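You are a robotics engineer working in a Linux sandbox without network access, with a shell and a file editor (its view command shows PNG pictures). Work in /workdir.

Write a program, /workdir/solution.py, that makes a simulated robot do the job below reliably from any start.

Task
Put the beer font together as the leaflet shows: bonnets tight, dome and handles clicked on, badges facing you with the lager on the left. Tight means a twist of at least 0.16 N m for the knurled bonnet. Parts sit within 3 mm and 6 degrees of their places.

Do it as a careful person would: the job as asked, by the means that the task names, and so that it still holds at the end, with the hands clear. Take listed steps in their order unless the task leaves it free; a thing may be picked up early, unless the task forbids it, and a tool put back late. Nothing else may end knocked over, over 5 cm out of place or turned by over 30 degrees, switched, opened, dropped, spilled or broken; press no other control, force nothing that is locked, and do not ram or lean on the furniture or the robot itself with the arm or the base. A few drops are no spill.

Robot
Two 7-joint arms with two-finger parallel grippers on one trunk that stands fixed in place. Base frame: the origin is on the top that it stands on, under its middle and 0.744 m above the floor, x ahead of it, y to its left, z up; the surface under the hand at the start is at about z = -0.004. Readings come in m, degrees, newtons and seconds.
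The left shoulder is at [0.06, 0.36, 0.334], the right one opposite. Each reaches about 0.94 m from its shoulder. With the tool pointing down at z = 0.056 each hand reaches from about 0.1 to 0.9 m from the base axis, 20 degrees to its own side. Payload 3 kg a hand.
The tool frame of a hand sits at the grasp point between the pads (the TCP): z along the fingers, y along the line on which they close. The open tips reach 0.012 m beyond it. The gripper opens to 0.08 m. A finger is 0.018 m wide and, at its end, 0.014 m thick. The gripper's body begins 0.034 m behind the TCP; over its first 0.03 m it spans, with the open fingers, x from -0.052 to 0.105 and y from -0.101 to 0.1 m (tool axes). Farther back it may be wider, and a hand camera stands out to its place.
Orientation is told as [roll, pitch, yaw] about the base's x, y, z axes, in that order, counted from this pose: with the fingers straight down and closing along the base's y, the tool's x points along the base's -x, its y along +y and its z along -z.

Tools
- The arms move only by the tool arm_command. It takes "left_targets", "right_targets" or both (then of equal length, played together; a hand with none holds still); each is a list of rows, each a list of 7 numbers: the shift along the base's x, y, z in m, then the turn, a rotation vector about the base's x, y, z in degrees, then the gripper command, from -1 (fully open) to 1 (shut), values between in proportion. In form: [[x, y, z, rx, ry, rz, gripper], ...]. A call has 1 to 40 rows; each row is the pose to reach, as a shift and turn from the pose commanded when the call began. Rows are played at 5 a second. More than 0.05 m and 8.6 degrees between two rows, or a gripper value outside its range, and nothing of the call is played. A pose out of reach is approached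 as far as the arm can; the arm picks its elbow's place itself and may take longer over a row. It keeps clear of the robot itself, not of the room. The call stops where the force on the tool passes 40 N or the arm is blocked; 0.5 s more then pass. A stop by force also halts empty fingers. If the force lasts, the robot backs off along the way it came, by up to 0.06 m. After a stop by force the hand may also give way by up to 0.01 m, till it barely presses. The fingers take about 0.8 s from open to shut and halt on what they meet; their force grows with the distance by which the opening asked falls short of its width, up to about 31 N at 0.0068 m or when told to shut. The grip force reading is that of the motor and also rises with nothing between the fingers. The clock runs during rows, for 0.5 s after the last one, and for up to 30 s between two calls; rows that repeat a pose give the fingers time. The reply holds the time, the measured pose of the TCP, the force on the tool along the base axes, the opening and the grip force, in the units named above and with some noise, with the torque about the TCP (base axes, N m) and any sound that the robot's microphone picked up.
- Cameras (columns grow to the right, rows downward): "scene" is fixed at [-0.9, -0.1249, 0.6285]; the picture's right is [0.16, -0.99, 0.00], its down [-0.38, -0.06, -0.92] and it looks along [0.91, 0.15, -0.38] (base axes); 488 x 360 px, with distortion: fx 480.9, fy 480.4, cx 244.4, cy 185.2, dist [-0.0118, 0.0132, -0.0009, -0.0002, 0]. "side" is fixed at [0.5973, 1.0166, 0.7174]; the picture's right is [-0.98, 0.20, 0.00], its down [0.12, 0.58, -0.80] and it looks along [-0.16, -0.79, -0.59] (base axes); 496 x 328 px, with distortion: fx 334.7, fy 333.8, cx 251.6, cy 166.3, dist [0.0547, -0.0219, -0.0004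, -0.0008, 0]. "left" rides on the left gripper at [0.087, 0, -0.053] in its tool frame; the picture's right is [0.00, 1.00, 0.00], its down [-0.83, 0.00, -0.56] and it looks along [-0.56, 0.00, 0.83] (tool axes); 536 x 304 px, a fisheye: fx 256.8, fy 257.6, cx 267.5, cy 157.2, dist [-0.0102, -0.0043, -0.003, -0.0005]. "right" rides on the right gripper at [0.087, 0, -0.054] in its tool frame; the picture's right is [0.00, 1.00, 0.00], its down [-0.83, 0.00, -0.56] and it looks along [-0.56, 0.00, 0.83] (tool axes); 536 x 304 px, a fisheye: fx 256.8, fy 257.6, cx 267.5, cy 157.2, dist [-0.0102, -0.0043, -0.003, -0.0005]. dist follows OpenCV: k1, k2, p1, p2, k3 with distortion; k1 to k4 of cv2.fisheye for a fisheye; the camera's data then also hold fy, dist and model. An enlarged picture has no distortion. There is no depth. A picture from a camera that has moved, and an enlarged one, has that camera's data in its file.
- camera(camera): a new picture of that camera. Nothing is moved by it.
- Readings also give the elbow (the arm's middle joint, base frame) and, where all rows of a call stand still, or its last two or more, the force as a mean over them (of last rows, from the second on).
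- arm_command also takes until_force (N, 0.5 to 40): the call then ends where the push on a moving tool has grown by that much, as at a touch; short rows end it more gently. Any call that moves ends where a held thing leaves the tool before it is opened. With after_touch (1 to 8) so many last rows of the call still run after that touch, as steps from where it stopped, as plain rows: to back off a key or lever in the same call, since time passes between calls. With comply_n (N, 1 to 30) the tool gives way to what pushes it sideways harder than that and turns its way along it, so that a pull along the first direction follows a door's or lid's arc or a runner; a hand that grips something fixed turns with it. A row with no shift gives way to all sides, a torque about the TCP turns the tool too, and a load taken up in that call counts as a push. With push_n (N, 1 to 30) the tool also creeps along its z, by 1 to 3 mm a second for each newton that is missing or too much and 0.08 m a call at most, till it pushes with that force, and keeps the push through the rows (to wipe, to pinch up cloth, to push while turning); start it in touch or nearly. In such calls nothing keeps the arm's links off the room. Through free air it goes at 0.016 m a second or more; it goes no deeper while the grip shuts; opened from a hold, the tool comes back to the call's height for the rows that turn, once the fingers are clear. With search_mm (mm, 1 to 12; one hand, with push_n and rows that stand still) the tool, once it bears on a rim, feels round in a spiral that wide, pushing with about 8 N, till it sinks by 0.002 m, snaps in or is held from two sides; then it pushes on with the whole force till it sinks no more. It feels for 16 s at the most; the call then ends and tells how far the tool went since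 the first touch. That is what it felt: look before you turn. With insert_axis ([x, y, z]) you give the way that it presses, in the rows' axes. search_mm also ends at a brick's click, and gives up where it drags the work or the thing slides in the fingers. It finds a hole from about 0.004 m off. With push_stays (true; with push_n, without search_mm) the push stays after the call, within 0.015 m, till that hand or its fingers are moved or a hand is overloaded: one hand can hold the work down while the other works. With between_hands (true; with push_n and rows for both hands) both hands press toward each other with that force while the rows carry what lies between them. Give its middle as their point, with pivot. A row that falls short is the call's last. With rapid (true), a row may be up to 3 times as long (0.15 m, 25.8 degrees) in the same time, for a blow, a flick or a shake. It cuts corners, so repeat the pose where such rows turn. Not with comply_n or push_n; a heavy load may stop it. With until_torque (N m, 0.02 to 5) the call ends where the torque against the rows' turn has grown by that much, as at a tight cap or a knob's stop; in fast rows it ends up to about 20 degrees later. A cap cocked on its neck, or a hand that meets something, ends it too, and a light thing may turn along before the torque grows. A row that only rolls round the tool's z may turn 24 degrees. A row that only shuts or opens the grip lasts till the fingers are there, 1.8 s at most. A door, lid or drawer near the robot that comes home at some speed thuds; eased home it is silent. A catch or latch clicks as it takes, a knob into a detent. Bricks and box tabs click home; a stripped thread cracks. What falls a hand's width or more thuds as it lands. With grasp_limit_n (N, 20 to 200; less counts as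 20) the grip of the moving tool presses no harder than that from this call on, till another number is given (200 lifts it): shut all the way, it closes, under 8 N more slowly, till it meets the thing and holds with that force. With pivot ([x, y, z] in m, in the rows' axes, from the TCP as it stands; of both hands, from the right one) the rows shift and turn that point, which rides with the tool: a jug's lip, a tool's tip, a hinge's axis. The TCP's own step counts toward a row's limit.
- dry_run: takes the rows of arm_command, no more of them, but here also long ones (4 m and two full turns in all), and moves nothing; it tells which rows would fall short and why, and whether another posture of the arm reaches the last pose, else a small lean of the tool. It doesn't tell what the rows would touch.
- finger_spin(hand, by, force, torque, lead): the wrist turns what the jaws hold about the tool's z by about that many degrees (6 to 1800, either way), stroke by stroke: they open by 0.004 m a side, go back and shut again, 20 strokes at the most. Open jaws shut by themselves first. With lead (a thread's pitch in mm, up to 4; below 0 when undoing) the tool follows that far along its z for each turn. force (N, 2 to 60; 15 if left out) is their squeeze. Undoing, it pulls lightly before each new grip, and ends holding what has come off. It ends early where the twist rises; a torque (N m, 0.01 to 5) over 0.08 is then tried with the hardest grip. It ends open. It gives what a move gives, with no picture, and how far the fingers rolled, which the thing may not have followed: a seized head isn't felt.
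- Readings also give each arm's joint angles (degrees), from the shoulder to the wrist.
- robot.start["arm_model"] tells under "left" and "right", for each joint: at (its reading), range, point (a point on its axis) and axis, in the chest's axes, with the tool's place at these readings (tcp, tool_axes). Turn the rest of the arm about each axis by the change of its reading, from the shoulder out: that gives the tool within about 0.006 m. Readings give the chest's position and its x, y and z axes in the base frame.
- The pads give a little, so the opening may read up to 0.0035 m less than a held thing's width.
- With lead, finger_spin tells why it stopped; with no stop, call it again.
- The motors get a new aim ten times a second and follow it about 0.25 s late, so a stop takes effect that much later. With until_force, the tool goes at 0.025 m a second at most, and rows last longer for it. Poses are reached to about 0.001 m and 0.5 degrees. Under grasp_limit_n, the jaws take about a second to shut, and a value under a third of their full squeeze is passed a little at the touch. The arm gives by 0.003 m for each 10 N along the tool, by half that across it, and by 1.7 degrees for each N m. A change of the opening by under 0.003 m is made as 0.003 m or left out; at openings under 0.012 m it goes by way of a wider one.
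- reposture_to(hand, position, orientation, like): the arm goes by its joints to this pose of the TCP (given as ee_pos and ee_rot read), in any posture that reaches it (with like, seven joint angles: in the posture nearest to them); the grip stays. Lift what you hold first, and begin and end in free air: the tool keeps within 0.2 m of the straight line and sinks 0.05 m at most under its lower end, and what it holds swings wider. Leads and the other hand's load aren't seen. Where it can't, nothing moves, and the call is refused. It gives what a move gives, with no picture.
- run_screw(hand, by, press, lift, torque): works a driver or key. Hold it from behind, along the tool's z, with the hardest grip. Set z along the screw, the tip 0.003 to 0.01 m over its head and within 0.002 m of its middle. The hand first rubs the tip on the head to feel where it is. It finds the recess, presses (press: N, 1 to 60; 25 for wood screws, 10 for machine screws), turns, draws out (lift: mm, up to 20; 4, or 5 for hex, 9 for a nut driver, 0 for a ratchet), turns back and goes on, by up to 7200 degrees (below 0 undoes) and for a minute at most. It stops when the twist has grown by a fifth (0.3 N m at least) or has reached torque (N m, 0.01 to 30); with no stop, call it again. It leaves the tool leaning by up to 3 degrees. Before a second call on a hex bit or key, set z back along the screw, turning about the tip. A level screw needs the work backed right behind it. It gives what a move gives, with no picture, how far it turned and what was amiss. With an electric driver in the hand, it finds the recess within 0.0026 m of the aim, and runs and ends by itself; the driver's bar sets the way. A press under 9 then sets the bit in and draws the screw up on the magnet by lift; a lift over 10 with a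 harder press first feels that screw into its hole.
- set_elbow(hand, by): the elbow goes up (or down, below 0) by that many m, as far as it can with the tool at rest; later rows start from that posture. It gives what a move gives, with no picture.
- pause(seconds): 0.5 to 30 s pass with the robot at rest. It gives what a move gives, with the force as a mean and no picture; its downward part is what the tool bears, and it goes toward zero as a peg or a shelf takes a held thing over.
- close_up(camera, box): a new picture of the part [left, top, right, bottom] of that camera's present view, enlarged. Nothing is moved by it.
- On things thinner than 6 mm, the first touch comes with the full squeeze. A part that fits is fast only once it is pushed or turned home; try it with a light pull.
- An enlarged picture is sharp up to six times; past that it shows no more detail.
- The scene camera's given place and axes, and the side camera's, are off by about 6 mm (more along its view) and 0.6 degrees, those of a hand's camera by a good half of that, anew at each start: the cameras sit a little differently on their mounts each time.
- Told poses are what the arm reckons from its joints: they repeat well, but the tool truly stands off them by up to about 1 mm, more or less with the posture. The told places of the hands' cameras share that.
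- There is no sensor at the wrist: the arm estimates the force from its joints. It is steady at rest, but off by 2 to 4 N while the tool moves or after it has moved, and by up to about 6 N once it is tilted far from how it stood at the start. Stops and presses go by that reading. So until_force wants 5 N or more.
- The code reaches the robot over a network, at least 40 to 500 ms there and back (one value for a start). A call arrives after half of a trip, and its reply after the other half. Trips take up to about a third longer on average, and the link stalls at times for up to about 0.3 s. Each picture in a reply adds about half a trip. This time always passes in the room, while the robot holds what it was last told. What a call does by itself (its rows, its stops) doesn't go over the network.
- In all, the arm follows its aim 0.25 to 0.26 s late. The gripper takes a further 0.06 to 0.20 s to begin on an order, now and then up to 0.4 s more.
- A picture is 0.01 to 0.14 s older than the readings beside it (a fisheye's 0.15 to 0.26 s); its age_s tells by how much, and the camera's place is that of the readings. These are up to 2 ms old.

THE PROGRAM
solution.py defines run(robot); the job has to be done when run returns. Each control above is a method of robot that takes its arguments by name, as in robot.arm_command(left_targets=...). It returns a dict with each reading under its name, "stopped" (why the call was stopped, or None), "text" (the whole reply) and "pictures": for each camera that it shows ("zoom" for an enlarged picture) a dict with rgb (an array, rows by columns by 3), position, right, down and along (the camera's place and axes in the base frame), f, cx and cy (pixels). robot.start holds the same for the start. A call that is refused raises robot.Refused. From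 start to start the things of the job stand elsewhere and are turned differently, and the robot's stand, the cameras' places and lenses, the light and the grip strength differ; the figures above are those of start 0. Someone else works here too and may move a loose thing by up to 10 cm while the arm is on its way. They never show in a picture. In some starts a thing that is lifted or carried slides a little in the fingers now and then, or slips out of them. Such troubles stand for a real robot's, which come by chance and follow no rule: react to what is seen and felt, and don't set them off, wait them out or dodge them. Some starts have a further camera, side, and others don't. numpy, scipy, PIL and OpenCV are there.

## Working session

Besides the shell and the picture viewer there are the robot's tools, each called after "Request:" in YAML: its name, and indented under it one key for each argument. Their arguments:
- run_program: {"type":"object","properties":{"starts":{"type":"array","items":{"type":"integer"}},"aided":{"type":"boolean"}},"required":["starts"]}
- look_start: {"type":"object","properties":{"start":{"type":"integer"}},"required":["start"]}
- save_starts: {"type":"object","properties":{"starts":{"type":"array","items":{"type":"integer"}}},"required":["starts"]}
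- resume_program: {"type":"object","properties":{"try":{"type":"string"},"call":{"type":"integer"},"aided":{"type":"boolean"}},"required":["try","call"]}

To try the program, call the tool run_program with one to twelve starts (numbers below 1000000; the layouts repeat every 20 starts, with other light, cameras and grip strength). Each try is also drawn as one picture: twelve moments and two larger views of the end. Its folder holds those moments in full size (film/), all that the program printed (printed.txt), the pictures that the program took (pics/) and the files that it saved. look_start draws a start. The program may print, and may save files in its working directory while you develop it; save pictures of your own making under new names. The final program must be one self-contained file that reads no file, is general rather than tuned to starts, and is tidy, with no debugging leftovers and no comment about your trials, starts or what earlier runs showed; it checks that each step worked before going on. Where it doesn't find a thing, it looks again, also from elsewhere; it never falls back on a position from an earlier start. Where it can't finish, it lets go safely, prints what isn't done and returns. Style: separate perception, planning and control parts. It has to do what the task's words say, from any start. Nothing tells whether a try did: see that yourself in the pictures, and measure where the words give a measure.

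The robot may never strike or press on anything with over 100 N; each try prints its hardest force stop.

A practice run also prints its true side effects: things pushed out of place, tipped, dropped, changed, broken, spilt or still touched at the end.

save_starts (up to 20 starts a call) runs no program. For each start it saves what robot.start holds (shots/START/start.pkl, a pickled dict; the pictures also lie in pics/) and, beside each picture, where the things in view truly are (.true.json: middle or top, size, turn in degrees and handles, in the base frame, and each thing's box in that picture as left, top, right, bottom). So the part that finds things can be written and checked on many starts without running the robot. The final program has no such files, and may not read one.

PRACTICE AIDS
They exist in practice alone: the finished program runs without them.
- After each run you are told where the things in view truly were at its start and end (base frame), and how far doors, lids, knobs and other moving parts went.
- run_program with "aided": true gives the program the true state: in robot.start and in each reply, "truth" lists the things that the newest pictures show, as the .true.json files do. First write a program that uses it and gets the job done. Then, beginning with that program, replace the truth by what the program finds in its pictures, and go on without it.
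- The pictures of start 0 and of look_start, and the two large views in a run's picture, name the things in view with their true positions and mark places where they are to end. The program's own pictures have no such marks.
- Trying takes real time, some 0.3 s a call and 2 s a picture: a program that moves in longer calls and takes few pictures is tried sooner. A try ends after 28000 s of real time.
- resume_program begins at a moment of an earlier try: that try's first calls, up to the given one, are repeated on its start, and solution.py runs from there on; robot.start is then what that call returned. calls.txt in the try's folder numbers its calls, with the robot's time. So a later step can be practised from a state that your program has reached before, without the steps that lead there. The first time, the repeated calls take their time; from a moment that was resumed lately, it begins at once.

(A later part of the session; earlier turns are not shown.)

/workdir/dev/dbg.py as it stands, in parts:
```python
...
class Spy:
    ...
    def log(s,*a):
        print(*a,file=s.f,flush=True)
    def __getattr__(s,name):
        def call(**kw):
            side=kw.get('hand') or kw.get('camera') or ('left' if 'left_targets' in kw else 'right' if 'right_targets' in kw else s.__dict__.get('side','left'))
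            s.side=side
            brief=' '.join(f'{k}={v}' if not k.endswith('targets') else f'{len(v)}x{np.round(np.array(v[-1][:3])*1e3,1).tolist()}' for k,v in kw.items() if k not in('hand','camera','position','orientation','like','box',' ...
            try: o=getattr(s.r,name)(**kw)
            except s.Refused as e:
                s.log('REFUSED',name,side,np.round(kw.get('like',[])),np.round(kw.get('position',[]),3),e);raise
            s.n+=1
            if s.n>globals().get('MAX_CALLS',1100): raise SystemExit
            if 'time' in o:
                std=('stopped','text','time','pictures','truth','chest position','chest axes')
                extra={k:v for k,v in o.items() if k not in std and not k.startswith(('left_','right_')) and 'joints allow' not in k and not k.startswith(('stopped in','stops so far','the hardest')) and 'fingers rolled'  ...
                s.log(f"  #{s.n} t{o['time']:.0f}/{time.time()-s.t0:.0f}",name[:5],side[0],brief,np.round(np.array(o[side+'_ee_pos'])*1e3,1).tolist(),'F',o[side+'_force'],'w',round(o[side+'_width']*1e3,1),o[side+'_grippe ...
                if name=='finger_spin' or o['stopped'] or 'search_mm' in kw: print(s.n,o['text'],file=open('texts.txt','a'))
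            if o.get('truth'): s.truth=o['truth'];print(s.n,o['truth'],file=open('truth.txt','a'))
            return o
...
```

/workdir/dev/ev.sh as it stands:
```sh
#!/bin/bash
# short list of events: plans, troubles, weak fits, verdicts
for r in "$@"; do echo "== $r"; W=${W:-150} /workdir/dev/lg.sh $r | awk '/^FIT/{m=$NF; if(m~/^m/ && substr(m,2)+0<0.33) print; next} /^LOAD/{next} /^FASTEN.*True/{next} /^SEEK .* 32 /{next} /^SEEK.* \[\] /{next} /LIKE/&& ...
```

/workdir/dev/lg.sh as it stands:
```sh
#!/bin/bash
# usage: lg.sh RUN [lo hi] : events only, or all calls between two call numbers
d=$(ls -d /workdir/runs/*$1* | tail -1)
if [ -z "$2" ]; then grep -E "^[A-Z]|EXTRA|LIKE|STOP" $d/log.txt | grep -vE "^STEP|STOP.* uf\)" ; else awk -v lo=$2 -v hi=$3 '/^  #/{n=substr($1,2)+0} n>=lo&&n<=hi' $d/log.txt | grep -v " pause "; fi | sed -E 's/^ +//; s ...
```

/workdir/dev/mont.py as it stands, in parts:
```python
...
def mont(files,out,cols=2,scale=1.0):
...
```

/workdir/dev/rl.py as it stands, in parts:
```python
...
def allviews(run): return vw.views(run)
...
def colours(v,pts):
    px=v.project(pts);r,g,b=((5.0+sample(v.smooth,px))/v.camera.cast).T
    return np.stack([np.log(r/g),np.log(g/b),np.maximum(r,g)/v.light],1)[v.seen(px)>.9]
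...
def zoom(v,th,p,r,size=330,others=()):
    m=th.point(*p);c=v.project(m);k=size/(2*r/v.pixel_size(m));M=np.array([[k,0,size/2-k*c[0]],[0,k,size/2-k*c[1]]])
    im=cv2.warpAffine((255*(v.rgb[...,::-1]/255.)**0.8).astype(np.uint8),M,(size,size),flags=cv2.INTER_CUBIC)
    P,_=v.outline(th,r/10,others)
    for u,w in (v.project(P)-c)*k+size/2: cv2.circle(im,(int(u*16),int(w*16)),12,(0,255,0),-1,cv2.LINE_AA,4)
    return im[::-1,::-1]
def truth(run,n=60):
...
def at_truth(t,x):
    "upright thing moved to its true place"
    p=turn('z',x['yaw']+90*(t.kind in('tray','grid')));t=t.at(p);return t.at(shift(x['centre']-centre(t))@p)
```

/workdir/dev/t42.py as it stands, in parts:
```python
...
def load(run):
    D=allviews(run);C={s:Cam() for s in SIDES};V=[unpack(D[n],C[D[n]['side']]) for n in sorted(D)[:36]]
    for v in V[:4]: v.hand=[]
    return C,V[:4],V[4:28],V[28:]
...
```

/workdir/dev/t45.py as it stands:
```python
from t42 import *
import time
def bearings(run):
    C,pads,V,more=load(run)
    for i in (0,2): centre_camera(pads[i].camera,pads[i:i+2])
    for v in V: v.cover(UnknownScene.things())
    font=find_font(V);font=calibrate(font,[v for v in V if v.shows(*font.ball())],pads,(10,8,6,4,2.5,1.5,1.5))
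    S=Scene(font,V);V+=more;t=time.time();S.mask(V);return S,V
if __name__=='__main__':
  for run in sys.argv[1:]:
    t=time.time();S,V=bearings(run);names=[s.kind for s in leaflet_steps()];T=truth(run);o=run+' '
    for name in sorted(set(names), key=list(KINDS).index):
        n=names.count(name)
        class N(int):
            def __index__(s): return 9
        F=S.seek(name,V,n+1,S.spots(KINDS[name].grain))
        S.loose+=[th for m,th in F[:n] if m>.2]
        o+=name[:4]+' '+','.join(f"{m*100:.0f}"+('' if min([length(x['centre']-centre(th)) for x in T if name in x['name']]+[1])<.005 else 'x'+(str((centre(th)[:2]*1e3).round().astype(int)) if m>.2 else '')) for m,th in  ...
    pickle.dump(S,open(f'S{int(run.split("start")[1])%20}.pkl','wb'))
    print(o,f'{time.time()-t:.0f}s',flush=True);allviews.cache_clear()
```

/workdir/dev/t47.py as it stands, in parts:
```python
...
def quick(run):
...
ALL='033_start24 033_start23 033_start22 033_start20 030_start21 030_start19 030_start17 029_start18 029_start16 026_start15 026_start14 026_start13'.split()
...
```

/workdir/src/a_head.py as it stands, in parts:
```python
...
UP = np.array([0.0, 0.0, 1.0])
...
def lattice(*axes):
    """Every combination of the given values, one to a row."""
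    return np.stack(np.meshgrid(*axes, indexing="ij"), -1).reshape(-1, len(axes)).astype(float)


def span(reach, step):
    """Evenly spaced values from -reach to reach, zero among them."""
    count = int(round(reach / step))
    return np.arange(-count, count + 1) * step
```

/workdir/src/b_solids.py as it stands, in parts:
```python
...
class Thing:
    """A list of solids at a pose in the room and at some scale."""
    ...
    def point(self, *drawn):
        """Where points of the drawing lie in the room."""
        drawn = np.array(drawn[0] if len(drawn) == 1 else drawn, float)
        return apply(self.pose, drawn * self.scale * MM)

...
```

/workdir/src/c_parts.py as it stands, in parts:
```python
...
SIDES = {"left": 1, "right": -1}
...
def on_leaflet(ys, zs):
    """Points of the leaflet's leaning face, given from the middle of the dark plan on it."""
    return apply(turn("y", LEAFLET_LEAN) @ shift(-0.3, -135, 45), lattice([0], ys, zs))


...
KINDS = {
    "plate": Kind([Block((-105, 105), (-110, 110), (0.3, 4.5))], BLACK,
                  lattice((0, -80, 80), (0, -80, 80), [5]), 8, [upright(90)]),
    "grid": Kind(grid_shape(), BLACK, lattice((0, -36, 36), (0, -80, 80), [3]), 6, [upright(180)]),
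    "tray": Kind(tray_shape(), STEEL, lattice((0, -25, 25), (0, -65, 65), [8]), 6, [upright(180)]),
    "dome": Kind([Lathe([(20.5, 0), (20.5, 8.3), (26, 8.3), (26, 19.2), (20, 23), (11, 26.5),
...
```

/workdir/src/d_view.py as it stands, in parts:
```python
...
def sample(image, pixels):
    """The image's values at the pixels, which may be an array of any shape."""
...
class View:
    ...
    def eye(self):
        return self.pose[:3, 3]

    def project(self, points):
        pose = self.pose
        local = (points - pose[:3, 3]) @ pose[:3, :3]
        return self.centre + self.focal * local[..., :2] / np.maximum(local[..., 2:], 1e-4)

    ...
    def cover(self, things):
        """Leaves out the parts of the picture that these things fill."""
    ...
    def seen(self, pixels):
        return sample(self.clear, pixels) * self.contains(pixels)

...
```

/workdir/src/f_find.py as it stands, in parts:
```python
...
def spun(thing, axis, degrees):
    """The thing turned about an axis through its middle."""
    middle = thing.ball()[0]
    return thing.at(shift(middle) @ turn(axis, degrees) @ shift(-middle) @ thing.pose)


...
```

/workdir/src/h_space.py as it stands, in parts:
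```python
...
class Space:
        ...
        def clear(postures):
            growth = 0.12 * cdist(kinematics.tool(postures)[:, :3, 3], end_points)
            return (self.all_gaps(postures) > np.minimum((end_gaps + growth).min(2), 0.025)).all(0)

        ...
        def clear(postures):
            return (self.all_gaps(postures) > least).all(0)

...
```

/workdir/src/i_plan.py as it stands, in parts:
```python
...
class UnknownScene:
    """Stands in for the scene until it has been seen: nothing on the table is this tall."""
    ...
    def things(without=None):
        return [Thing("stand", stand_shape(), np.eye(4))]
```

Request:
run_program:
  starts: [25,28,29,31]
  aided: true

```text
start 25: the program ran to its end; ended at 2402 s after 823 calls; force stops 0; side effects: none; picture: runs/035_start25/film.png
truly, at the start (base frame, m): steel drip tray middle [0.244, 0.148, 0.005], turned -85.0 degrees; black drip grid middle [0.229, -0.409, 0.003], turned 143.0 degrees; red seat seal middle [0.391, 0.085, -0.002], turned -41.0 degrees; white piston middle [0.33, -0.285, 0.001], turned 100.0 degrees; yellow lager badge middle [0.394, -0.336, 0.033], turned -84.0 degrees; white piston middle [0.277, -0.282, 0.001], turned -26.0 degrees; green cider badge middle [0.405, -0.436, 0.033], turned -84.0 degrees; knurled bonnet middle [0.553, -0.028, 0.001], turned -158.0 degrees; black tap handle middle [0.549, -0.291, 0.005], turned -16.0 degrees; knurled bonnet middle [0.383, 0.176, 0.001], turned 132.0 degrees; black tap handle middle [0.566, -0.374, 0.005], turned 26.0 degrees; copper dome cap middle [0.37, 0.272, 0.007], turned 86.0 degrees; font leaflet middle [0.585, 0.237, 0.124], turned -89.0 degrees
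truly, at the end (base frame, m): steel drip tray middle [0.32, -0.123, 0.011], turned 96.0 degrees; black drip grid middle [0.32, -0.122, 0.027], turned -84.0 degrees; red seat seal middle [0.343, -0.058, 0.185], turned -32.0 degrees; white piston middle [0.343, -0.059, 0.215], turned -178.0 degrees; yellow lager badge middle [0.394, -0.336, 0.033], turned -84.0 degrees; white piston middle [0.356, -0.181, 0.214], turned 165.0 degrees; green cider badge middle [0.405, -0.436, 0.033], turned -84.0 degrees; knurled bonnet middle [0.278, -0.422, 0.011], turned 1.0 degrees; black tap handle middle [0.549, -0.291, 0.005], turned -16.0 degrees; knurled bonnet middle [0.342, -0.059, 0.214], turned 139.0 degrees; black tap handle middle [0.566, -0.374, 0.005], turned 26.0 degrees; copper dome cap middle [0.37, 0.272, 0.007], turned 86.0 degrees
drip tray: done
drip grid: done
left seal: left the tool
left seal: done
left piston: done
left bonnet: left the tool
right seal: the seal lies otherwise than it seemed
right seal: left the tool
right seal: the seal is out of reach where it seems to be
right seal: stopped (left hand): the held thing left the tool; the commanded pose is now the measured one
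right seal: done
right piston: done
right bonnet: left the tool
right bonnet: the bonnet lies otherwise than it seemed
right bonnet: the bonnet lies otherwise than it seemed
right bonnet: the bonnet lies otherwise than it seemed
right bonnet: the bonnet lies otherwise than it seemed
right bonnet: the bonnet lies otherwise than it seemed

start 28: the program ran to its end; ended at 1596 s after 889 calls; force stops 1, the hardest at 40 N; side effects: none; picture: runs/035_start28/film.png
truly, at the start (base frame, m): steel drip tray middle [0.143, 0.115, 0.009], turned -13.0 degrees; black drip grid middle [0.214, -0.406, 0.007], turned -164.0 degrees; red seat seal middle [0.244, -0.087, 0.002], turned -150.0 degrees; white piston middle [0.527, -0.195, 0.021], turned 54.0 degrees; yellow lager badge middle [0.395, -0.289, 0.034], turned -84.0 degrees; red seat seal middle [0.116, -0.065, 0.002], turned -79.0 degrees; white piston middle [0.584, -0.353, 0.021], turned 52.0 degrees; green cider badge middle [0.405, -0.382, 0.034], turned -84.0 degrees; knurled bonnet middle [0.282, 0.113, 0.005], turned 166.0 degrees; black tap handle middle [0.507, -0.145, 0.008], turned 105.0 degrees; knurled bonnet middle [0.426, 0.201, 0.005], turned -112.0 degrees; black tap handle middle [0.54, -0.246, 0.008], turned 22.0 degrees; copper dome cap middle [0.316, 0.273, 0.011], turned 99.0 degrees; font leaflet middle [0.591, 0.333, 0.125], turned -84.0 degrees
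truly, at the end (base frame, m): steel drip tray middle [0.322, -0.072, 0.014], turned 96.0 degrees; black drip grid middle [0.322, -0.072, 0.028], turned 96.0 degrees; red seat seal middle [0.356, -0.127, 0.176], turned 119.0 degrees; white piston middle [0.357, -0.126, 0.203], turned 122.0 degrees; yellow lager badge middle [0.395, -0.289, 0.034], turned -84.0 degrees; white piston middle [0.344, -0.011, 0.203], turned -71.0 degrees; green cider badge middle [0.405, -0.382, 0.034], turned -84.0 degrees; knurled bonnet middle [0.332, -0.014, 0.03], turned -67.0 degrees; black tap handle middle [0.507, -0.145, 0.008], turned 105.0 degrees; knurled bonnet middle [0.344, -0.011, 0.194], turned 67.0 degrees; black tap handle middle [0.54, -0.246, 0.008], turned 22.0 degrees; copper dome cap middle [0.316, 0.273, 0.011], turned 99.0 degrees
drip tray: done
drip grid: done
left seal: left the tool
left seal: done
left piston: done
left bonnet: left the tool
left bonnet: done
right seal: the seal is out of reach where it seems to be
right seal: left the tool
right seal: the fingers did not close on the seal
right seal: done
right piston: the right piston is not in its place
right piston: the right piston does not go in
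right piston: done
right bonnet: the bonnet is out of reach where it seems to be
right bonnet: the bonnet is out of reach where it seems to be
right bonnet: the bonnet is out of reach where it seems to be
right bonnet: the bonnet is not where it was
right bonnet: the bonnet is out of reach where it seems to be

start 29: the program ran to its end; ended at 2190 s after 1151 calls; force stops 0; side effects: ft bonnet0 was dropped, not set down; ft bonnet1 was dropped, not set down; picture: runs/035_start29/film.png
truly, at the start (base frame, m): steel drip tray middle [0.086, 0.193, 0.006], turned -3.0 degrees; black drip grid middle [0.111, -0.199, 0.004], turned 139.0 degrees; red seat seal middle [0.148, -0.035, -0.001], turned 24.0 degrees; white piston middle [0.517, -0.125, 0.018], turned 33.0 degrees; yellow lager badge middle [0.356, -0.247, 0.031], turned -86.0 degrees; red seat seal middle [0.179, 0.02, -0.001], turned 49.0 degrees; white piston middle [0.329, -0.528, 0.018], turned -123.0 degrees; green cider badge middle [0.363, -0.341, 0.031], turned -86.0 degrees; knurled bonnet middle [0.521, 0.076, 0.002], turned 95.0 degrees; black tap handle middle [0.494, -0.197, 0.006], turned -81.0 degrees; knurled bonnet middle [0.397, 0.176, 0.002], turned -92.0 degrees; black tap handle middle [0.423, -0.261, 0.038], turned -86.0 degrees; copper dome cap middle [0.295, 0.166, 0.008], turned -128.0 degrees; font leaflet middle [0.565, 0.367, 0.118], turned -87.0 degrees; pillar candle middle [0.937, -0.053, 0.171], turned 94.0 degrees
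truly, at the end (base frame, m): steel drip tray middle [0.29, -0.028, 0.012], turned -86.0 degrees; black drip grid middle [0.291, -0.027, 0.026], turned -86.0 degrees; red seat seal middle [0.324, -0.084, 0.174], turned 171.0 degrees; white piston middle [0.323, -0.084, 0.201], turned 75.0 degrees; yellow lager badge middle [0.356, -0.247, 0.031], turned -86.0 degrees; white piston middle [0.315, 0.032, 0.202], turned -19.0 degrees; green cider badge middle [0.363, -0.341, 0.031], turned -86.0 degrees; knurled bonnet middle [0.085, 0.264, 0.011], turned -113.0 degrees; black tap handle middle [0.494, -0.197, 0.006], turned -81.0 degrees; knurled bonnet middle [0.315, 0.032, 0.192], turned 161.0 degrees; black tap handle middle [0.423, -0.261, 0.038], turned -86.0 degrees; copper dome cap middle [0.295, 0.166, 0.008], turned -128.0 degrees
drip tray: done
drip grid: done
left seal: left the tool
left seal: done
left piston: the left piston is not in its place
left piston: the piston is not where it was
left piston: done
left bonnet: left the tool
left bonnet: done
right seal: left the tool
right seal: done
right piston: done
right bonnet: left the tool
right bonnet: the bonnet is not where it was
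right bonnet: the bonnet is out of reach where it seems to be
right bonnet: the bonnet is out of reach where it seems to be
right bonnet: the bonnet is out of reach where it seems to be
right bonnet: the bonnet is out of reach where it seems to be
right bonnet: the bonnet is not where it was
right bonnet: the bonnet is not where it was

start 31: the program ran to its end; ended at 1535 s after 1099 calls; force stops 0; side effects: none; picture: runs/035_start31/film.png
truly, at the start (base frame, m): steel drip tray middle [0.322, 0.383, 0.006], turned 15.0 degrees; black drip grid middle [0.122, 0.023, 0.004], turned -89.0 degrees; red seat seal middle [0.238, 0.218, -0.002], turned -157.0 degrees; white piston middle [0.237, -0.044, 0.018], turned -176.0 degrees; yellow lager badge middle [0.345, -0.121, 0.032], turned -96.0 degrees; red seat seal middle [0.553, 0.021, -0.002], turned 151.0 degrees; white piston middle [0.228, -0.218, 0.018], turned 27.0 degrees; green cider badge middle [0.336, -0.218, 0.032], turned -96.0 degrees; knurled bonnet middle [0.463, 0.284, 0.001], turned 175.0 degrees; black tap handle middle [0.483, -0.161, 0.005], turned 54.0 degrees; knurled bonnet middle [0.461, 0.42, 0.001], turned 83.0 degrees; black tap handle middle [0.453, -0.206, 0.005], turned 146.0 degrees; copper dome cap middle [0.371, 0.535, 0.008], turned 153.0 degrees; font leaflet middle [0.623, 0.357, 0.12], turned -98.0 degrees
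truly, at the end (base frame, m): steel drip tray middle [0.317, 0.103, 0.012], turned -96.0 degrees; black drip grid middle [0.318, 0.103, 0.026], turned 84.0 degrees; red seat seal middle [0.353, 0.161, 0.181], turned -63.0 degrees; white piston middle [0.353, 0.162, 0.21], turned -111.0 degrees; yellow lager badge middle [0.345, -0.121, 0.032], turned -96.0 degrees; red seat seal middle [0.342, 0.041, 0.205], turned 29.0 degrees; white piston middle [0.228, -0.218, 0.018], turned 27.0 degrees; green cider badge middle [0.336, -0.218, 0.032], turned -96.0 degrees; knurled bonnet middle [0.353, 0.162, 0.2], turned 52.0 degrees; black tap handle middle [0.483, -0.161, 0.005], turned 54.0 degrees; knurled bonnet middle [0.13, 0.017, 0.001], turned -142.0 degrees; black tap handle middle [0.453, -0.206, 0.005], turned 146.0 degrees; copper dome cap middle [0.371, 0.535, 0.008], turned 153.0 degrees
drip tray: done
drip grid: done
left seal: left the tool
left seal: done
left piston: done
left bonnet: left the tool
left bonnet: done
right seal: left the tool
right seal: done
Stopped: no piston is to be found.
Not done: right piston, right bonnet, dome, lager badge, cider badge, left handle, right handle
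```

```bash
cd /workdir/dev; cat > e.sh <<'E'
#!/bin/bash
/workdir/dev/ev.sh "$@" | grep -v '^ENTER.*True\|^SEEN.*True\|seen_on_seat seal\|^CHOOSE.*None\|^SHIFT.*inf\|^REFUSED\|left the tool$\|has slipped\|^#.* finge' | awk '/^CHOOSE/{split($0,a,","); if(a[4]+a[5]<4) next} /check_load/{if(substr($NF,2)+0>0.2) next} {print}' | sed -E 's/SETBACK the//; s/\.0([],])/\1/g; s/([0-9]\.[0-9][0-9])[0-9]{5,}/\1/g; s/ where it seems to be//; s/^(FIT[0-9]+ [a-z_]+ [a-z ]+) .* g/\1 g/; s/ [0-9]+s$//' | uniq
E
chmod +x e.sh; ./e.sh 035_start25 | head -45; ./e.sh 035_start28 | head -50
```

```text
== 035_start25
#96 l 3x[0,0,0] push_n=10 search_mm=4 insert_axis=[0,0,-1] [276.1,-129,19.9] F [1.7,2.8,8.2] w 3.1 22.6  EXTRA {the left tool went since the 
DROP seal [266. -80. 240.]
SEEK seal 8 [(0.78,[229,-117,1],0.02)]
CHOOSE @218 left piston (left,tilt,90,2.15,2.7,0.026)
DROP bonnet [408. 50. 332.]
SEEK bonnet 8 [(0.3,[423,126,-0],1.0)]
SEEK bonnet 24 [(0.29,[426,126,-5],-1.0)]
FIT28 check_load bonnet g0.19>0.21 m0.16
FASTEN left bonnet False
SEEN left bonnet (False,[0.97,1.47,8.39],T[-0.2 -0.8 1.] tilt 180/1)
MEND bonnet right 0.0 1.42
SEEN left bonnet (False,[1.01,1.34,8.57],T[-0.5 -0.9 1.2] tilt 180/1)
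FASTEN left bonnet False
SEEN left bonnet (False,[0.32,1.85,8.8],T[0.3 -1.3 1.] tilt 180/1)
MEND bonnet right 0.0 0.61
SEEN left bonnet (False,[-0.05,1.25,9.06],T[0.5 -0.6 0.5] tilt 180/0)
FASTEN left bonnet False
SEEN left bonnet (False,[-0.71,0.89,8.3],T[0.2 -1.1 1.3] tilt 180/1)
MEND bonnet right 0.0 0.58
SEEN left bonnet (False,[-0.91,0.8,8.25],T[0.3 -1.2 1.4] tilt 180/1)
FASTEN left bonnet False
SEEN left bonnet (False,[-0.83,-0.34,9.12],T[0.1 -1.1 0.6] tilt 180/0)
SHIFT seal 17.85 (left,6.5,[0.13,-0.18,-0.])
CHOOSE @445 right seal (left,tilt,75,6.5,4.46,0.023)
 seal lies otherwise than it seemed
SHIFT seal 16.68 (left,6.5,[0.16,-0.12,-0.])
CHOOSE @456 right seal (left,tilt,-45,6.5,3.27,0.029)
DROP seal [163. -123. 81.]
SEEK seal 8 [(0.78,[203,-152,-1],0.01)]
 seal is out of reach
SEEK seal 8 [(0.64,[203,-152,5],0.0)]
SHIFT seal 17.96 (left,6.5,[0.13,-0.09,-0.])
CHOOSE @504 right seal (left,tilt,-60,6.5,2.93,0.029)
#526 repos l [137.8,-107.1,65.4] F [1.1,1.6,1.3] w 0.0 12.7 [63,20,16,140,21,24,-116] LIKE [73. 22. 2. 129. 25. 54. -155.]  STOP ft hand): the held th
SETBACK stopped (left hand): the held thing left the tool; the commanded pose is now the measured one
SEEK seal 8 [(0.78,[178,-97,-2],1.0)]
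SHIFT piston 11.91 (left,(2.3),[0.15,-0.17,0.])
CHOOSE @571 right piston (left,tilt,105,2.9,1.85,0.026)
DROP bonnet [515. -345. 391.]
SEEK bonnet 8 [(0.45,[506,-327,2],-1.0)]
SHIFT bonnet 16.65 (right,6.5,[0.28,-0.43,0.01])
CHOOSE @642 right bonnet (right,tilt,155,6.5,1.13,0.048)
SEEK bonnet 8 [(0.24,[282,-422,13],0.02)]
SEEK bonnet 24 [(0.21,[277,-422,10],0.02)]
== 035_start28
#152 r 3x[0,0,0] push_n=10 search_mm=4 insert_axis=[0,0,-1] [316,-72.5,37.5] F [4.8,-6.9,11.8] w 13.7 36.0  EXTRA {the right tool went since 
DROP seal [295. -67. 243.]
SEEK seal 8 [(0.81,[294,-68,29],-0.52)]
#261 r 18x[0,0,-28] uf=29 [347,-8.3,219.9] F [1.4,0.9,4.1] w 10.4 35.6  STOP row 11 (right hand): the force on the tool passed its limit at 40
DROP bonnet [309. 90. 289.]
SEEK bonnet 8 [(0.28,[332,-13,32],1.0)]
SEEK bonnet 24 [(0.49,[332,-14,28],1.0)]
#369 l 3x[0,0,0] push_n=10 search_mm=4 insert_axis=[0,0,-1] [345.2,-11.2,207] F [-1.2,-1.1,1] w 31.0 36.1  STOP row 3 (left hand): it sank a
 seal is out of reach
SEEK seal 8 [(0.61,[294,-69,28],1.0)]
DROP seal [282. -71. 254.]
SEEK seal 8 [(0.38,[286,-71,30],1.0)]
 fingers did not close on the seal
#502 r 3x[0,0,0] push_n=10 search_mm=4 insert_axis=[0,0,-1] [362.2,-123.3,230.4] F [0,0.9,3] w 10.8 36.0  STOP row 3 (right hand): it sank a
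SEEN right piston (False,[1.32,0.81,4.1],T[1.5 0.3 4.9] tilt 11/4)
MEND piston right 0.0 0.41
SEEN right piston (False,[0.5,0.45,3.73],T[1.7 0.1 5.] tilt 11/5)
SEEN right piston (False,[1.11,0.46,4.31],T[0.4 0. 4.4] tilt 11/5)
MEND piston right 0.0 0.34
SEEN right piston (False,[2.36,1.82,11.93],T[-1.1 -0.7 -3.1] tilt 11/2)
 right piston is not in its place
FIT48 inspect piston g0.14>0.35 m0.31
#565 l 3x[0,0,0] push_n=10 search_mm=4 insert_axis=[0,0,-1] [363.5,-127.9,232.1] F [-1.6,0.3,0.7] w 10.1 36.2  STOP row 3 (left hand): it sank a
ENTER right piston False [0.06 0.91 49.47] T[-3.5 0.1 -4.6]
#572 l 3x[0,0,0] push_n=10 search_mm=4 insert_axis=[0,0,-1] [365.1,-128.9,231.6] F [-1.7,-0.4,0.8] w 10.1 36.3  STOP row 3 (left hand): it sank 
ENTER right piston False [0.15 0.12 49.53] T[-3.6 0.9 -4.6] tilt 12/0
 right piston does not go in
FIT55 inspect piston g0.21>0.28 m0.29
#608 l 3x[0,0,0] push_n=10 search_mm=4 insert_axis=[0,0,-1] [360.6,-122,231.5] F [-1.3,-0.8,-0.5] w 10.1 35.8  STOP row 3 (left hand): it sank
 bonnet is out of reach
SEEK bonnet 8 [(0.37,[333,-13,31],1.0)]
 bonnet is out of reach
SEEK bonnet 8 [(0.28,[333,-13,31],1.0)]
SEEK bonnet 24 [(0.27,[332,-14,28],1.0)]
 bonnet is out of reach
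SEEK bonnet 8 [(0.19,[332,-14,31],1.0)]
SEEK bonnet 24 [(0.24,[15,572,13],0.0)]
SEEK bonnet 8 [(0.17,[332,-13,32],1.0)]
SEEK bonnet 8 [(0.14,[645,106,18],0.18)]
SHIFT bonnet 15.25 (left,6.5,[0.34,0.45,0.01])
CHOOSE @765 right bonnet (left,tilt,-45,6.5,1.43,0.046)
FIT60 inspect bonnet g-0.02>0.10 m0.09
 bonnet is not where it was
SEEK bonnet 8 [(0.31,[66,447,15],-0.08)]
SEEK bonnet 24 [(0.25,[6,586,13],-0.0)]
 bonnet is out of reach
SEEK bonnet 24 [(0.22,[4,590,12],0.0)]
SEEK bonnet 8 [(0.22,[139,266,12],-0.08)]
SHIFT bonnet 14.88 (left,6.5,[0.34,0.45,0.01])
```

```bash
cd /workdir/dev; ./e.sh 035_start29 | grep -v "SEEK.*(0\.[01]" | head -40; ./e.sh 035_start31 | grep -v "SEEK.*(0\.[0]" | head -40; grep SEEK ../runs/035_start31/log.txt | head -9
```

```text
== 035_start29
#1 repos r [145.9,-848.1,467.8] F [1.4,-2.7,0.6] w 79.9 0.1 [-80,-12,0,112,0,80,0]  EXTRA {head pan,tilt: [-9.7,65.7]}
#2 pause r [145.8,-848,467.7] F [1.2,-2.1,0.5] w 79.9 0.1  EXTRA {head pan,tilt: [-9.7,65.7]}
#5 repos l [360.2,779.1,435.6] F [0.9,-1.3,0.6] w 79.9 0.0 [-54,-8,0,113,0,75,6]  EXTRA {head pan,tilt: [-9.7,65.7]}
#6 repos l [145,848.3,467.5] F [-0.2,-2.5,0.3] w 79.9 0.0 [-81,-12,0,112,0,80,0]  EXTRA {head pan,tilt: [-9.7,65.7]}
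#7 pause l [145.6,847.8,467.9] F [-0.1,-2.6,0.3] w 79.9 0.2  EXTRA {head pan,tilt: [-9.7,65.7]}
#10 repos l [435.2,488.8,444.7] F [-1.4,0.7,0.4] w 79.9 0.2 [-17,-13,0,114,-3,104,-7]  EXTRA {head pan,tilt: [-9.7,65.7]}
#11 pause l [435.1,489.5,444.7] F [-1.3,0.9,0.1] w 79.9 0.1  EXTRA {head pan,tilt: [-9.7,65.7]}
#15 repos l [553.9,205.3,445.3] F [-0.3,0.1,1] w 79.9 0.0 [17,10,0,87,1,109,2]  EXTRA {head pan,tilt: [-9.7,65.7]}
#16 pause l [554.1,205.8,445.2] F [-0.2,-0.1,1] w 79.9 0.0  EXTRA {head pan,tilt: [-9.7,65.7]}
#20 repos l [395.2,-3.2,445.3] F [0.7,-1.4,-0.2] w 79.9 0.0 [44,5,4,93,-2,107,-2]  EXTRA {head pan,tilt: [-9.7,65.7]}
#21 pause l [395.6,-3.1,445.2] F [0.1,-1.3,0.2] w 79.9 0.0  EXTRA {head pan,tilt: [-9.7,65.7]}
#25 repos l [193.6,69.9,444.9] F [0.2,-0.8,1.1] w 79.9 0.0 [66,-26,-1,126,0,105,1]  EXTRA {head pan,tilt: [-9.7,65.7]}
#26 pause l [193.4,69.8,445.1] F [-0.2,-0.1,1.6] w 79.9 0.2  EXTRA {head pan,tilt: [-9.7,65.7]}
#30 repos l [464,413.1,453.2] F [-0.4,-0.5,-0.1] w 79.9 0.0 [-6,-19,-1,119,0,92,0]  EXTRA {head pan,tilt: [-9.7,65.7]}
#31 repos l [145.5,847.6,467.6] F [-1.4,-1.8,0] w 79.9 0.1 [-80,-12,0,112,0,80,0]  EXTRA {head pan,tilt: [-9.7,65.7]}
#32 repos r [434.6,-489.2,445.8] F [-0.4,-2.6,0.7] w 79.9 0.0 [-20,-13,2,114,-3,104,-8]  EXTRA {head pan,tilt: [-9.7,65.7]}
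#33 pause r [434.6,-489.5,445.8] F [-0.5,-2.6,0.8] w 79.9 0.0  EXTRA {head pan,tilt: [-9.7,65.7]}
#37 repos r [553,-205,446] F [0.3,-1.2,-0.3] w 79.9 0.0 [17,10,0,87,1,109,2]  EXTRA {head pan,tilt: [-9.7,65.7]}
#38 pause r [553.8,-206,446.2] F [-1.1,-0.5,0.5] w 79.9 0.0  EXTRA {head pan,tilt: [-9.7,65.7]}
#42 repos r [395,2.3,446.4] F [1.7,-0.8,0.4] w 79.9 0.1 [45,5,3,93,-1,107,-2]  EXTRA {head pan,tilt: [-9.7,65.7]}
#43 pause r [395.8,2.4,446.4] F [1.1,-1.4,0.6] w 79.9 0.1  EXTRA {head pan,tilt: [-9.7,65.7]}
#47 repos r [193.1,-69.7,446.4] F [0.6,-1.6,0.8] w 79.9 0.0 [66,-26,-1,126,0,105,1]  EXTRA {head pan,tilt: [-9.7,65.7]}
#48 pause r [193.4,-70,446] F [0.1,-0.8,1.2] w 79.9 0.1  EXTRA {head pan,tilt: [-9.7,65.7]}
#52 repos r [334.5,-108.9,235.7] F [-0.3,-1.5,0.8] w 79.9 0.2 [42,-22,0,158,0,45,-47]  EXTRA {head pan,tilt: [-9.7,65.7]}
#53 pause r [334.4,-108.8,235.8] F [-0.2,-1.5,0.7] w 79.9 0.2  EXTRA {head pan,tilt: [-9.7,65.7]}
#58 repos r [370.9,-722.8,407.9] F [0.3,-1.5,0.5] w 79.9 0.0 [-48,-15,-2,123,0,71,-11]  EXTRA {head pan,tilt: [-9.7,65.7]}
#59 repos r [146.8,-847.6,467.7] F [0.1,-1.8,1.1] w 79.9 0.1 [-80,-12,0,112,0,80,0]  EXTRA {head pan,tilt: [-9.7,65.7]}
#60 repos l [514.4,440.4,345.8] F [-0.3,0.6,-0.6] w 79.9 0.0 [-10,-15,0,133,0,62,0]  EXTRA {head pan,tilt: [-9.7,65.7]}
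#61 repos l [257,20.8,235.2] F [-0.3,-0.7,-0.9] w 79.9 0.1 [58,-18,2,154,1,44,0]  EXTRA {head pan,tilt: [-9.7,65.7]}
#62 pause l [257.1,20.9,235.2] F [-0.3,-0.6,-0.8] w 79.9 0.0  EXTRA {head pan,tilt: [-9.7,65.7]}
SHIFT tray 4.87 (right,(1.0),[0.13,0.15,-0.01])
#67 r 3x[0,0,0] [145.7,-848.4,467.8] F [1.2,-2.6,0.7] w 16.2 0.1  EXTRA {head pan,tilt: [-9.7,65.7]}
#68 repos l [515.1,440.6,346.5] F [-1.1,-0.3,0] w 79.9 0.1 [-10,-15,0,133,0,62,0]  EXTRA {head pan,tilt: [-9.7,65.7]}
#69 repos l [145.6,848.2,467.9] F [-0.5,-0.2,1] w 79.9 0.0 [-81,-12,0,112,0,80,0]  EXTRA {head pan,tilt: [-9.7,65.7]}
#72 repos r [140.3,150.2,100] F [2.4,-2,2.8] w 16.2 0.1 [78,18,3,134,-2,28,-94]  EXTRA {head pan,tilt: [-9.7,65.7]}
#73 pause r [140.6,150.4,100.4] F [2.4,-1.9,2.8] w 16.2 0.1  EXTRA {head pan,tilt: [-9.7,65.7]}
#76 r 5x[0.4,0,-49.7] uf=12 [140.7,149.9,50.1] F [0.5,-2.6,2.4] w 16.2 0.0  EXTRA {head pan,tilt: [-9.7,65.7]}
#77 pause r [140.6,149.8,50.2] F [0.5,-2.6,2.4] w 16.2 0.0  EXTRA {head pan,tilt: [-9.7,65.7]}
#80 r 1x[-2.1,-0.5,0.2] [139.2,149.5,51.1] F [1.5,-2,1] w 16.2 0.0  EXTRA {head pan,tilt: [-9.7,65.7]}
== 035_start31
SEEK piston 8 [(0.15,[550,22,19],1.0)]
SEEK piston 24 [(0.12,[734,11,-4],-0.11)]
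SEEK piston 8 [(0.12,[568,19,12],1.0)]
SEEK piston 8 [(0.1,[171,32,-1],0.01)]
SEEK piston 8 [(0.12,[570,82,-2],-0.19)]
SEEK piston 8 [(0.12,[250,231,1],-0.15)]
SEEK piston 8 [(0.12,[237,-221,3],0.3)]
SEEK piston 8 [(0.13,[74,43,14],1.0)]
SEEK piston 8 [(0.11,[456,440,19],1.0)]
SEEK piston 8 [(0.1,[-70,-236,4],-0.11)]
SEEK piston 8 [(0.12,[679,-511,-4],-0.12)]
SEEK piston 8 [(0.15,[550,23,18],1.0)]
SEEK piston 24 [(0.11,[574,686,3],-0.12)]
SEEK piston 8 [(0.15,[552,20,17],1.0)]
SEEK piston 8 [(0.33,[237,-44,20],1.0)]
#443 r 3x[0,0,0] push_n=10 search_mm=4 insert_axis=[0,0,-1] [314,102.4,34.6] F [-0.8,-0.3,2.3] w 14.6 43.8  STOP row 3 (right hand): it sank a
DROP seal [268. 128. 236.]
SEEK seal 24 [(0.78,[284,286,-2],1.0)]
SEEN left piston (False,[-0.17,-1.26,1.88],T[0.2 0.5 -0.6])
MEND piston right 0.0 0.10
DROP bonnet [353. 161. 320.]
SEEK bonnet 24 [(0.19,[130,16,1],-1.0)]
SEEK bonnet 8 [(0.1,[556,20,8],0.16)]
SEEK bonnet 8 [(0.17,[-57,128,12],-0.27)]
SEEK bonnet 8 [(0.23,[128,17,-6],1.0)]
DROP seal [493. -45. 232.]
SEEK seal 8 [(0.81,[503,-35,-2],1.0)]
SEEK piston 24 [(0.12,[457,699,0],-0.08)]
SEEK piston 8 [(0.12,[561,97,8],0.09)]
SEEK piston 8 [(0.12,[238,-219,7],0.3)]
SEEK piston 8 [(0.12,[80,12,-3],-0.06)]
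SEEK piston 8 [(0.14,[-68,128,5],-0.03)]
SEEK piston 8 [(0.15,[678,-511,-3],-0.08)]
SEEK piston 8 [(0.11,[220,-502,-0],-0.28)]
SEEK grid 32 [(0.34, [122.0, 23.0, 2.0], 1.0)] 22s
SEEK tray 32 [(0.33, [322.0, 384.0, 3.0], 1.0)] 36s
SEEK dome 32 [(0.27, [371.0, 535.0, 7.0], 1.0)] 2s
SEEK lager badge 32 [(0.54, [345.0, -121.0, 32.0], 1.0)] 12s
SEEK cider badge 32 [(0.55, [335.0, -218.0, 31.0], 1.0)] 10s
SEEK seal 32 [(0.77, [238.0, 217.0, -2.0], 1.0), (0.76, [552.0, 21.0, -3.0], 1.0)] 2s
SEEK bonnet 32 [(0.41, [461.0, 419.0, 0.0], 1.0), (0.33, [463.0, 284.0, -0.0], 1.0)] 7s
SEEK piston 32 [(0.14, [729.0, -50.0, -7.0], -0.17), (0.13, [734.0, 10.0, -5.0], -0.11)] 39s
SEEK handle 32 [(0.4, [482.0, -161.0, 5.0], 0.06), (0.33, [452.0, -206.0, 5.0], 0.02)] 29s
```

```bash
cd /workdir/dev; export OMP_NUM_THREADS=1; sed -i "s/'chest position','chest axes')/'chest position','chest axes','head pan, tilt')/" dbg.py; sed -i "s#^/workdir/dev/ev.sh \"\$@\" |#/workdir/dev/ev.sh \"\$@\" | grep -v 'EXTRA {head' |#" e.sh; cat > t54.py <<'E'
from t47 import *
run=sys.argv[1];kind=sys.argv[2]
font,l,pads,V,more=quick(run);print([v.camera.cast for v in pads[::2]])
ims=[cv2.resize(v.rgb[::-1,::-1,::-1],(160,160),interpolation=cv2.INTER_AREA) for v in pads]
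for x in [x for x in truth(run) if kind in x['name']]:
    p=at_truth(Thing(kind,KINDS[kind].solids,np.eye(4),font.scale),x)
    for v in V+more:
        c=colours(v,p.point(KINDS[kind].probes))
        if len(c)>2:
            print(v.side,np.median(c,0),round(v.light),end=' | ');ims.append(zoom(v,p,(0,0,25),.05,160))
mont(ims[:24],'../v/a.png',8)
E
python t54.py 035_start31 piston
```

```text
[array([1.  , 0.76, 0.56]), array([1.  , 0.7 , 0.54])]
left [-0.18 -0.25  1.87] 141 | left [-0.13 -0.2   1.18] 139 | left [-0.15 -0.22  1.89] 130 | left [-0.15 -0.22  1.69] 145 | left [-0.17 -0.25  1.98] 121 | right [-0.2  -0.09  1.47] 127 | right [-0.19 -0.09  1.39] 123 | right [-0.2  -0.1   1.56] 110 | right [-0.22 -0.14  1.85] 120 | right [-0.26 -0.17  2.  ] 126 | right [-0.23 -0.16  1.85] 120 | left [-0.17 -0.24  1.9 ] 139 | left [-0.16 -0.23  1.85] 130 | left [-0.16 -0.24  1.89] 145 | right [-0.2  -0.1   1.55] 118 | right [-0.19 -0.09  1.56] 127 | right [-0.23 -0.14  1.79] 123 | right [-0.29 -0.2   2.25] 120 | right [-0.3  -0.22  2.35] 120 | 
```

View /workdir/v/a.png

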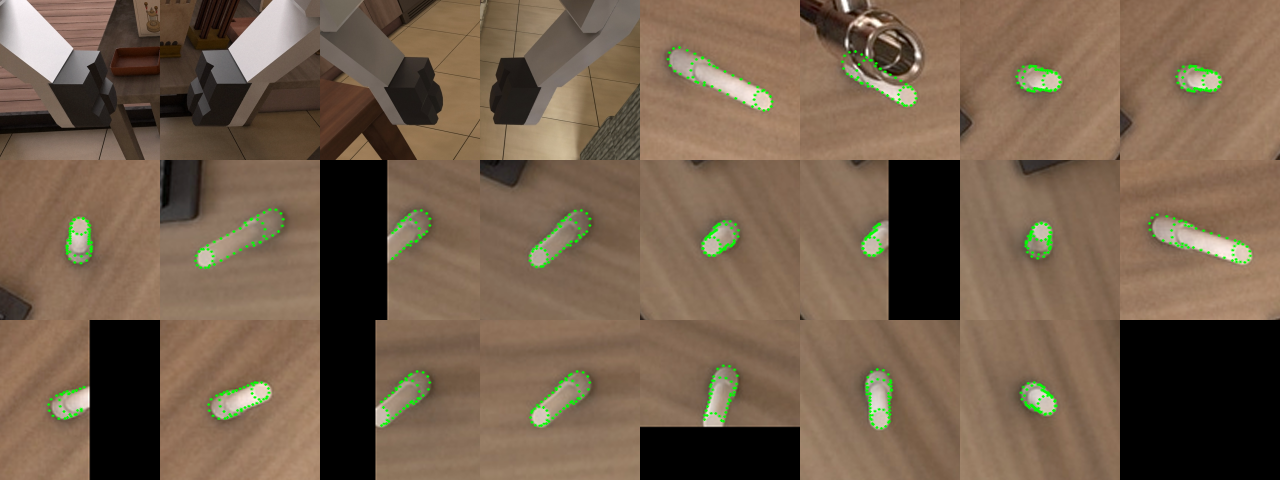

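```bash
cd /workdir/dev; export OMP_NUM_THREADS=1; sed -i "s/^ALL='/ALL='035_start25 035_start28 035_start29 035_start31 /" t47.py; cat > t55.py <<'E'
from t47 import *
out={}
def raw(v,pts):
    px=v.project(pts);return ((5.+sample(v.smooth,px))/v.light)[v.seen(px)>.9]
for run in ALL:
    font,l,pads,V,more=quick(run);V=V+more
    for v in V: v.clear[:]=1;v.cover([Thing('f',font.solids[6:],font.pose,font.scale),*v.hand,*UnknownScene.things()])
    for side in SIDES:
        W=[v for v in V if v.side==side];d={'finger':W[0].camera.cast}
        P=np.vstack([on_leaflet((-46,46,70,160),span(30,6)),on_leaflet(range(-40,150,10),[235])])
        d['paper']=np.vstack([raw(v,l.point(P)) for v in W])
        d['plate']=np.vstack([raw(v,font.point(lattice((-40,-20,0,20),(-80,-60,60,80),[6]))) for v in W])
        d['table']=np.vstack([raw(v,lattice(np.arange(.15,.5,.03),span(.4,.03),[0])) for v in W])
        for kind in list(KINDS)[1:]:
            c=[]
            for x in [x for x in truth(run) if kind in x['name'] and x.get('tilt',0)<10]:
                p=at_truth(Thing(kind,KINDS[kind].solids,np.eye(4),font.scale),x)
                if 'badge' in kind: p=spun(p,UP,90)
                c+=[raw(v,p.point(KINDS[kind].probes)) for v in W]
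            if kind=='handle': c=[raw(v,np.array([x['centre'] for x in truth(run) if kind in x['name']])) for v in W]
            d[kind]=np.vstack(c) if c else np.zeros((0,3))
        out[run,side]=d
    allviews.cache_clear()
pickle.dump(out,open('col.pkl','wb'))
E
python t55.py; cat > t56.py <<'E'
import pickle,numpy as np
np.set_printoptions(suppress=True,precision=2,linewidth=170)
O=pickle.load(open('col.pkl','rb'))
def ch(c): c=np.atleast_2d(c);return np.median(np.log(c[:,:2]/c[:,1:]),0) if len(c) else np.full(2,np.nan)
if __name__=='__main__':
  print([len(d['paper']) for d in O.values()])
  for kind in 'piston bonnet tray grid handle table'.split():
    o=kind
    for ref in ('none','finger','paper','plate','paper+plate'):
        X=np.array([ch(d[kind])-(0 if ref=='none' else np.mean([ch(d[r]) for r in ref.split('+')],0)) for d in O.values()])
        o+=f' | {ref} {np.nanmean(X,0)}±{np.nanstd(X,0)}'
    print(o)
E
python t56.py
```

```text
[262, 92, 264, 51, 280, 50, 253, 48, 250, 59, 233, 39, 247, 56, 180, 59, 261, 82, 250, 45, 267, 79, 241, 55, 226, 37, 263, 56, 278, 44, 226, 35]
piston | none [0.1  0.15]±[0.04 0.07] | finger [-0.02 -0.  ]±[0.08 0.1 ] | paper [0.   0.01]±[0.02 0.04] | plate [-0.01  0.02]±[0.02 0.05] | paper+plate [-0.    0.01]±[0.02 0.04]
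bonnet | none [0.14 0.25]±[0.06 0.08] | finger [0.02 0.1 ]±[0.1  0.12] | paper [0.04 0.11]±[0.04 0.07] | plate [0.03 0.12]±[0.05 0.06] | paper+plate [0.04 0.12]±[0.04 0.06]
tray | none [0.11 0.16]±[0.05 0.07] | finger [-0.    0.01]±[0.09 0.08] | paper [0.02 0.02]±[0.03 0.04] | plate [0.01 0.03]±[0.03 0.05] | paper+plate [0.01 0.03]±[0.03 0.04]
grid | none [0.11 0.14]±[0.05 0.06] | finger [-0.01 -0.01]±[0.09 0.1 ] | paper [0.01 0.  ]±[0.03 0.04] | plate [0.   0.01]±[0.03 0.03] | paper+plate [0.01 0.01]±[0.03 0.03]
handle | none [0.11 0.14]±[0.05 0.07] | finger [-0. -0.]±[0.08 0.09] | paper [0.01 0.01]±[0.02 0.03] | plate [0.01 0.02]±[0.02 0.04] | paper+plate [0.01 0.01]±[0.02 0.03]
table | none [0.24 0.32]±[0.05 0.08] | finger [0.12 0.17]±[0.08 0.12] | paper [0.14 0.18]±[0.05 0.09] | plate [0.13 0.19]±[0.04 0.08] | paper+plate [0.13 0.19]±[0.04 0.08]
```

```bash
cd /workdir/dev; export OMP_NUM_THREADS=1; cat > t57.py <<'E'
from t56 import *
for kind in 'piston,bonnet,tray,grid,handle,plate,seal,dome,lager badge,cider badge,table'.split(','):
    R=[]
    for d in O.values():
        if len(d[kind])<5: continue
        w=np.sqrt(np.median(d['paper'],0)*np.median(d['plate'],0));c=d[kind]/(w/w.max())
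        X=np.c_[np.log(c[:,:2]/c[:,1:]),c[:,:2].max(1)];R.append(np.percentile(X,(20,50,80),axis=0))
    R=np.array(R);print(f'{kind:12}',*[np.array([R[:,0,k].min(),R[:,1,k].min(),R[:,1,k].max(),R[:,2,k].max()]) for k in range(3)])
print(np.percentile([ch(d['plate']) for d in O.values()],(0,50,100),axis=0).T)
E
python t57.py
```

```text
piston       [-0.1  -0.08  0.04  0.05] [-0.07 -0.06  0.12  0.15] [0.83 0.91 1.7  1.84]
bonnet       [-0.15 -0.13  0.1   0.12] [-0.16 -0.02  0.23  0.25] [0.52 0.57 2.08 2.35]
tray         [-0.06 -0.04  0.06  0.08] [-0.1  -0.07  0.07  0.09] [0.42 0.46 1.08 1.26]
grid         [-0.09 -0.07  0.06  0.08] [-0.11 -0.07  0.06  0.1 ] [0.16 0.2  0.33 0.37]
handle       [-0.05 -0.04  0.06  0.12] [-0.07 -0.06  0.06  0.15] [0.21 0.24 0.53 0.59]
plate        [-0.03 -0.01  0.03  0.05] [-0.05 -0.03  0.03  0.05] [0.25 0.29 0.54 0.76]
seal         [0.43 0.74 1.21 1.47] [-0.36 -0.21  0.81  0.97] [0.61 0.77 1.14 1.56]
dome         [0.19 0.35 0.72 0.75] [0.04 0.08 0.8  0.93] [0.59 0.73 1.36 1.69]
lager badge  [0.15 0.17 0.47 0.56] [0.6  0.67 2.66 2.88] [0.85 0.96 1.6  1.63]
cider badge  [-0.82 -0.69 -0.38 -0.19] [0.45 0.48 1.05 1.15] [0.47 0.56 0.82 0.92]
table        [-0.01  0.06  0.2   0.24] [-0.01  0.01  0.34  0.39] [0.36 0.77 1.03 1.23]
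[[0.02 0.11 0.2 ]
 [0.   0.12 0.23]]
```

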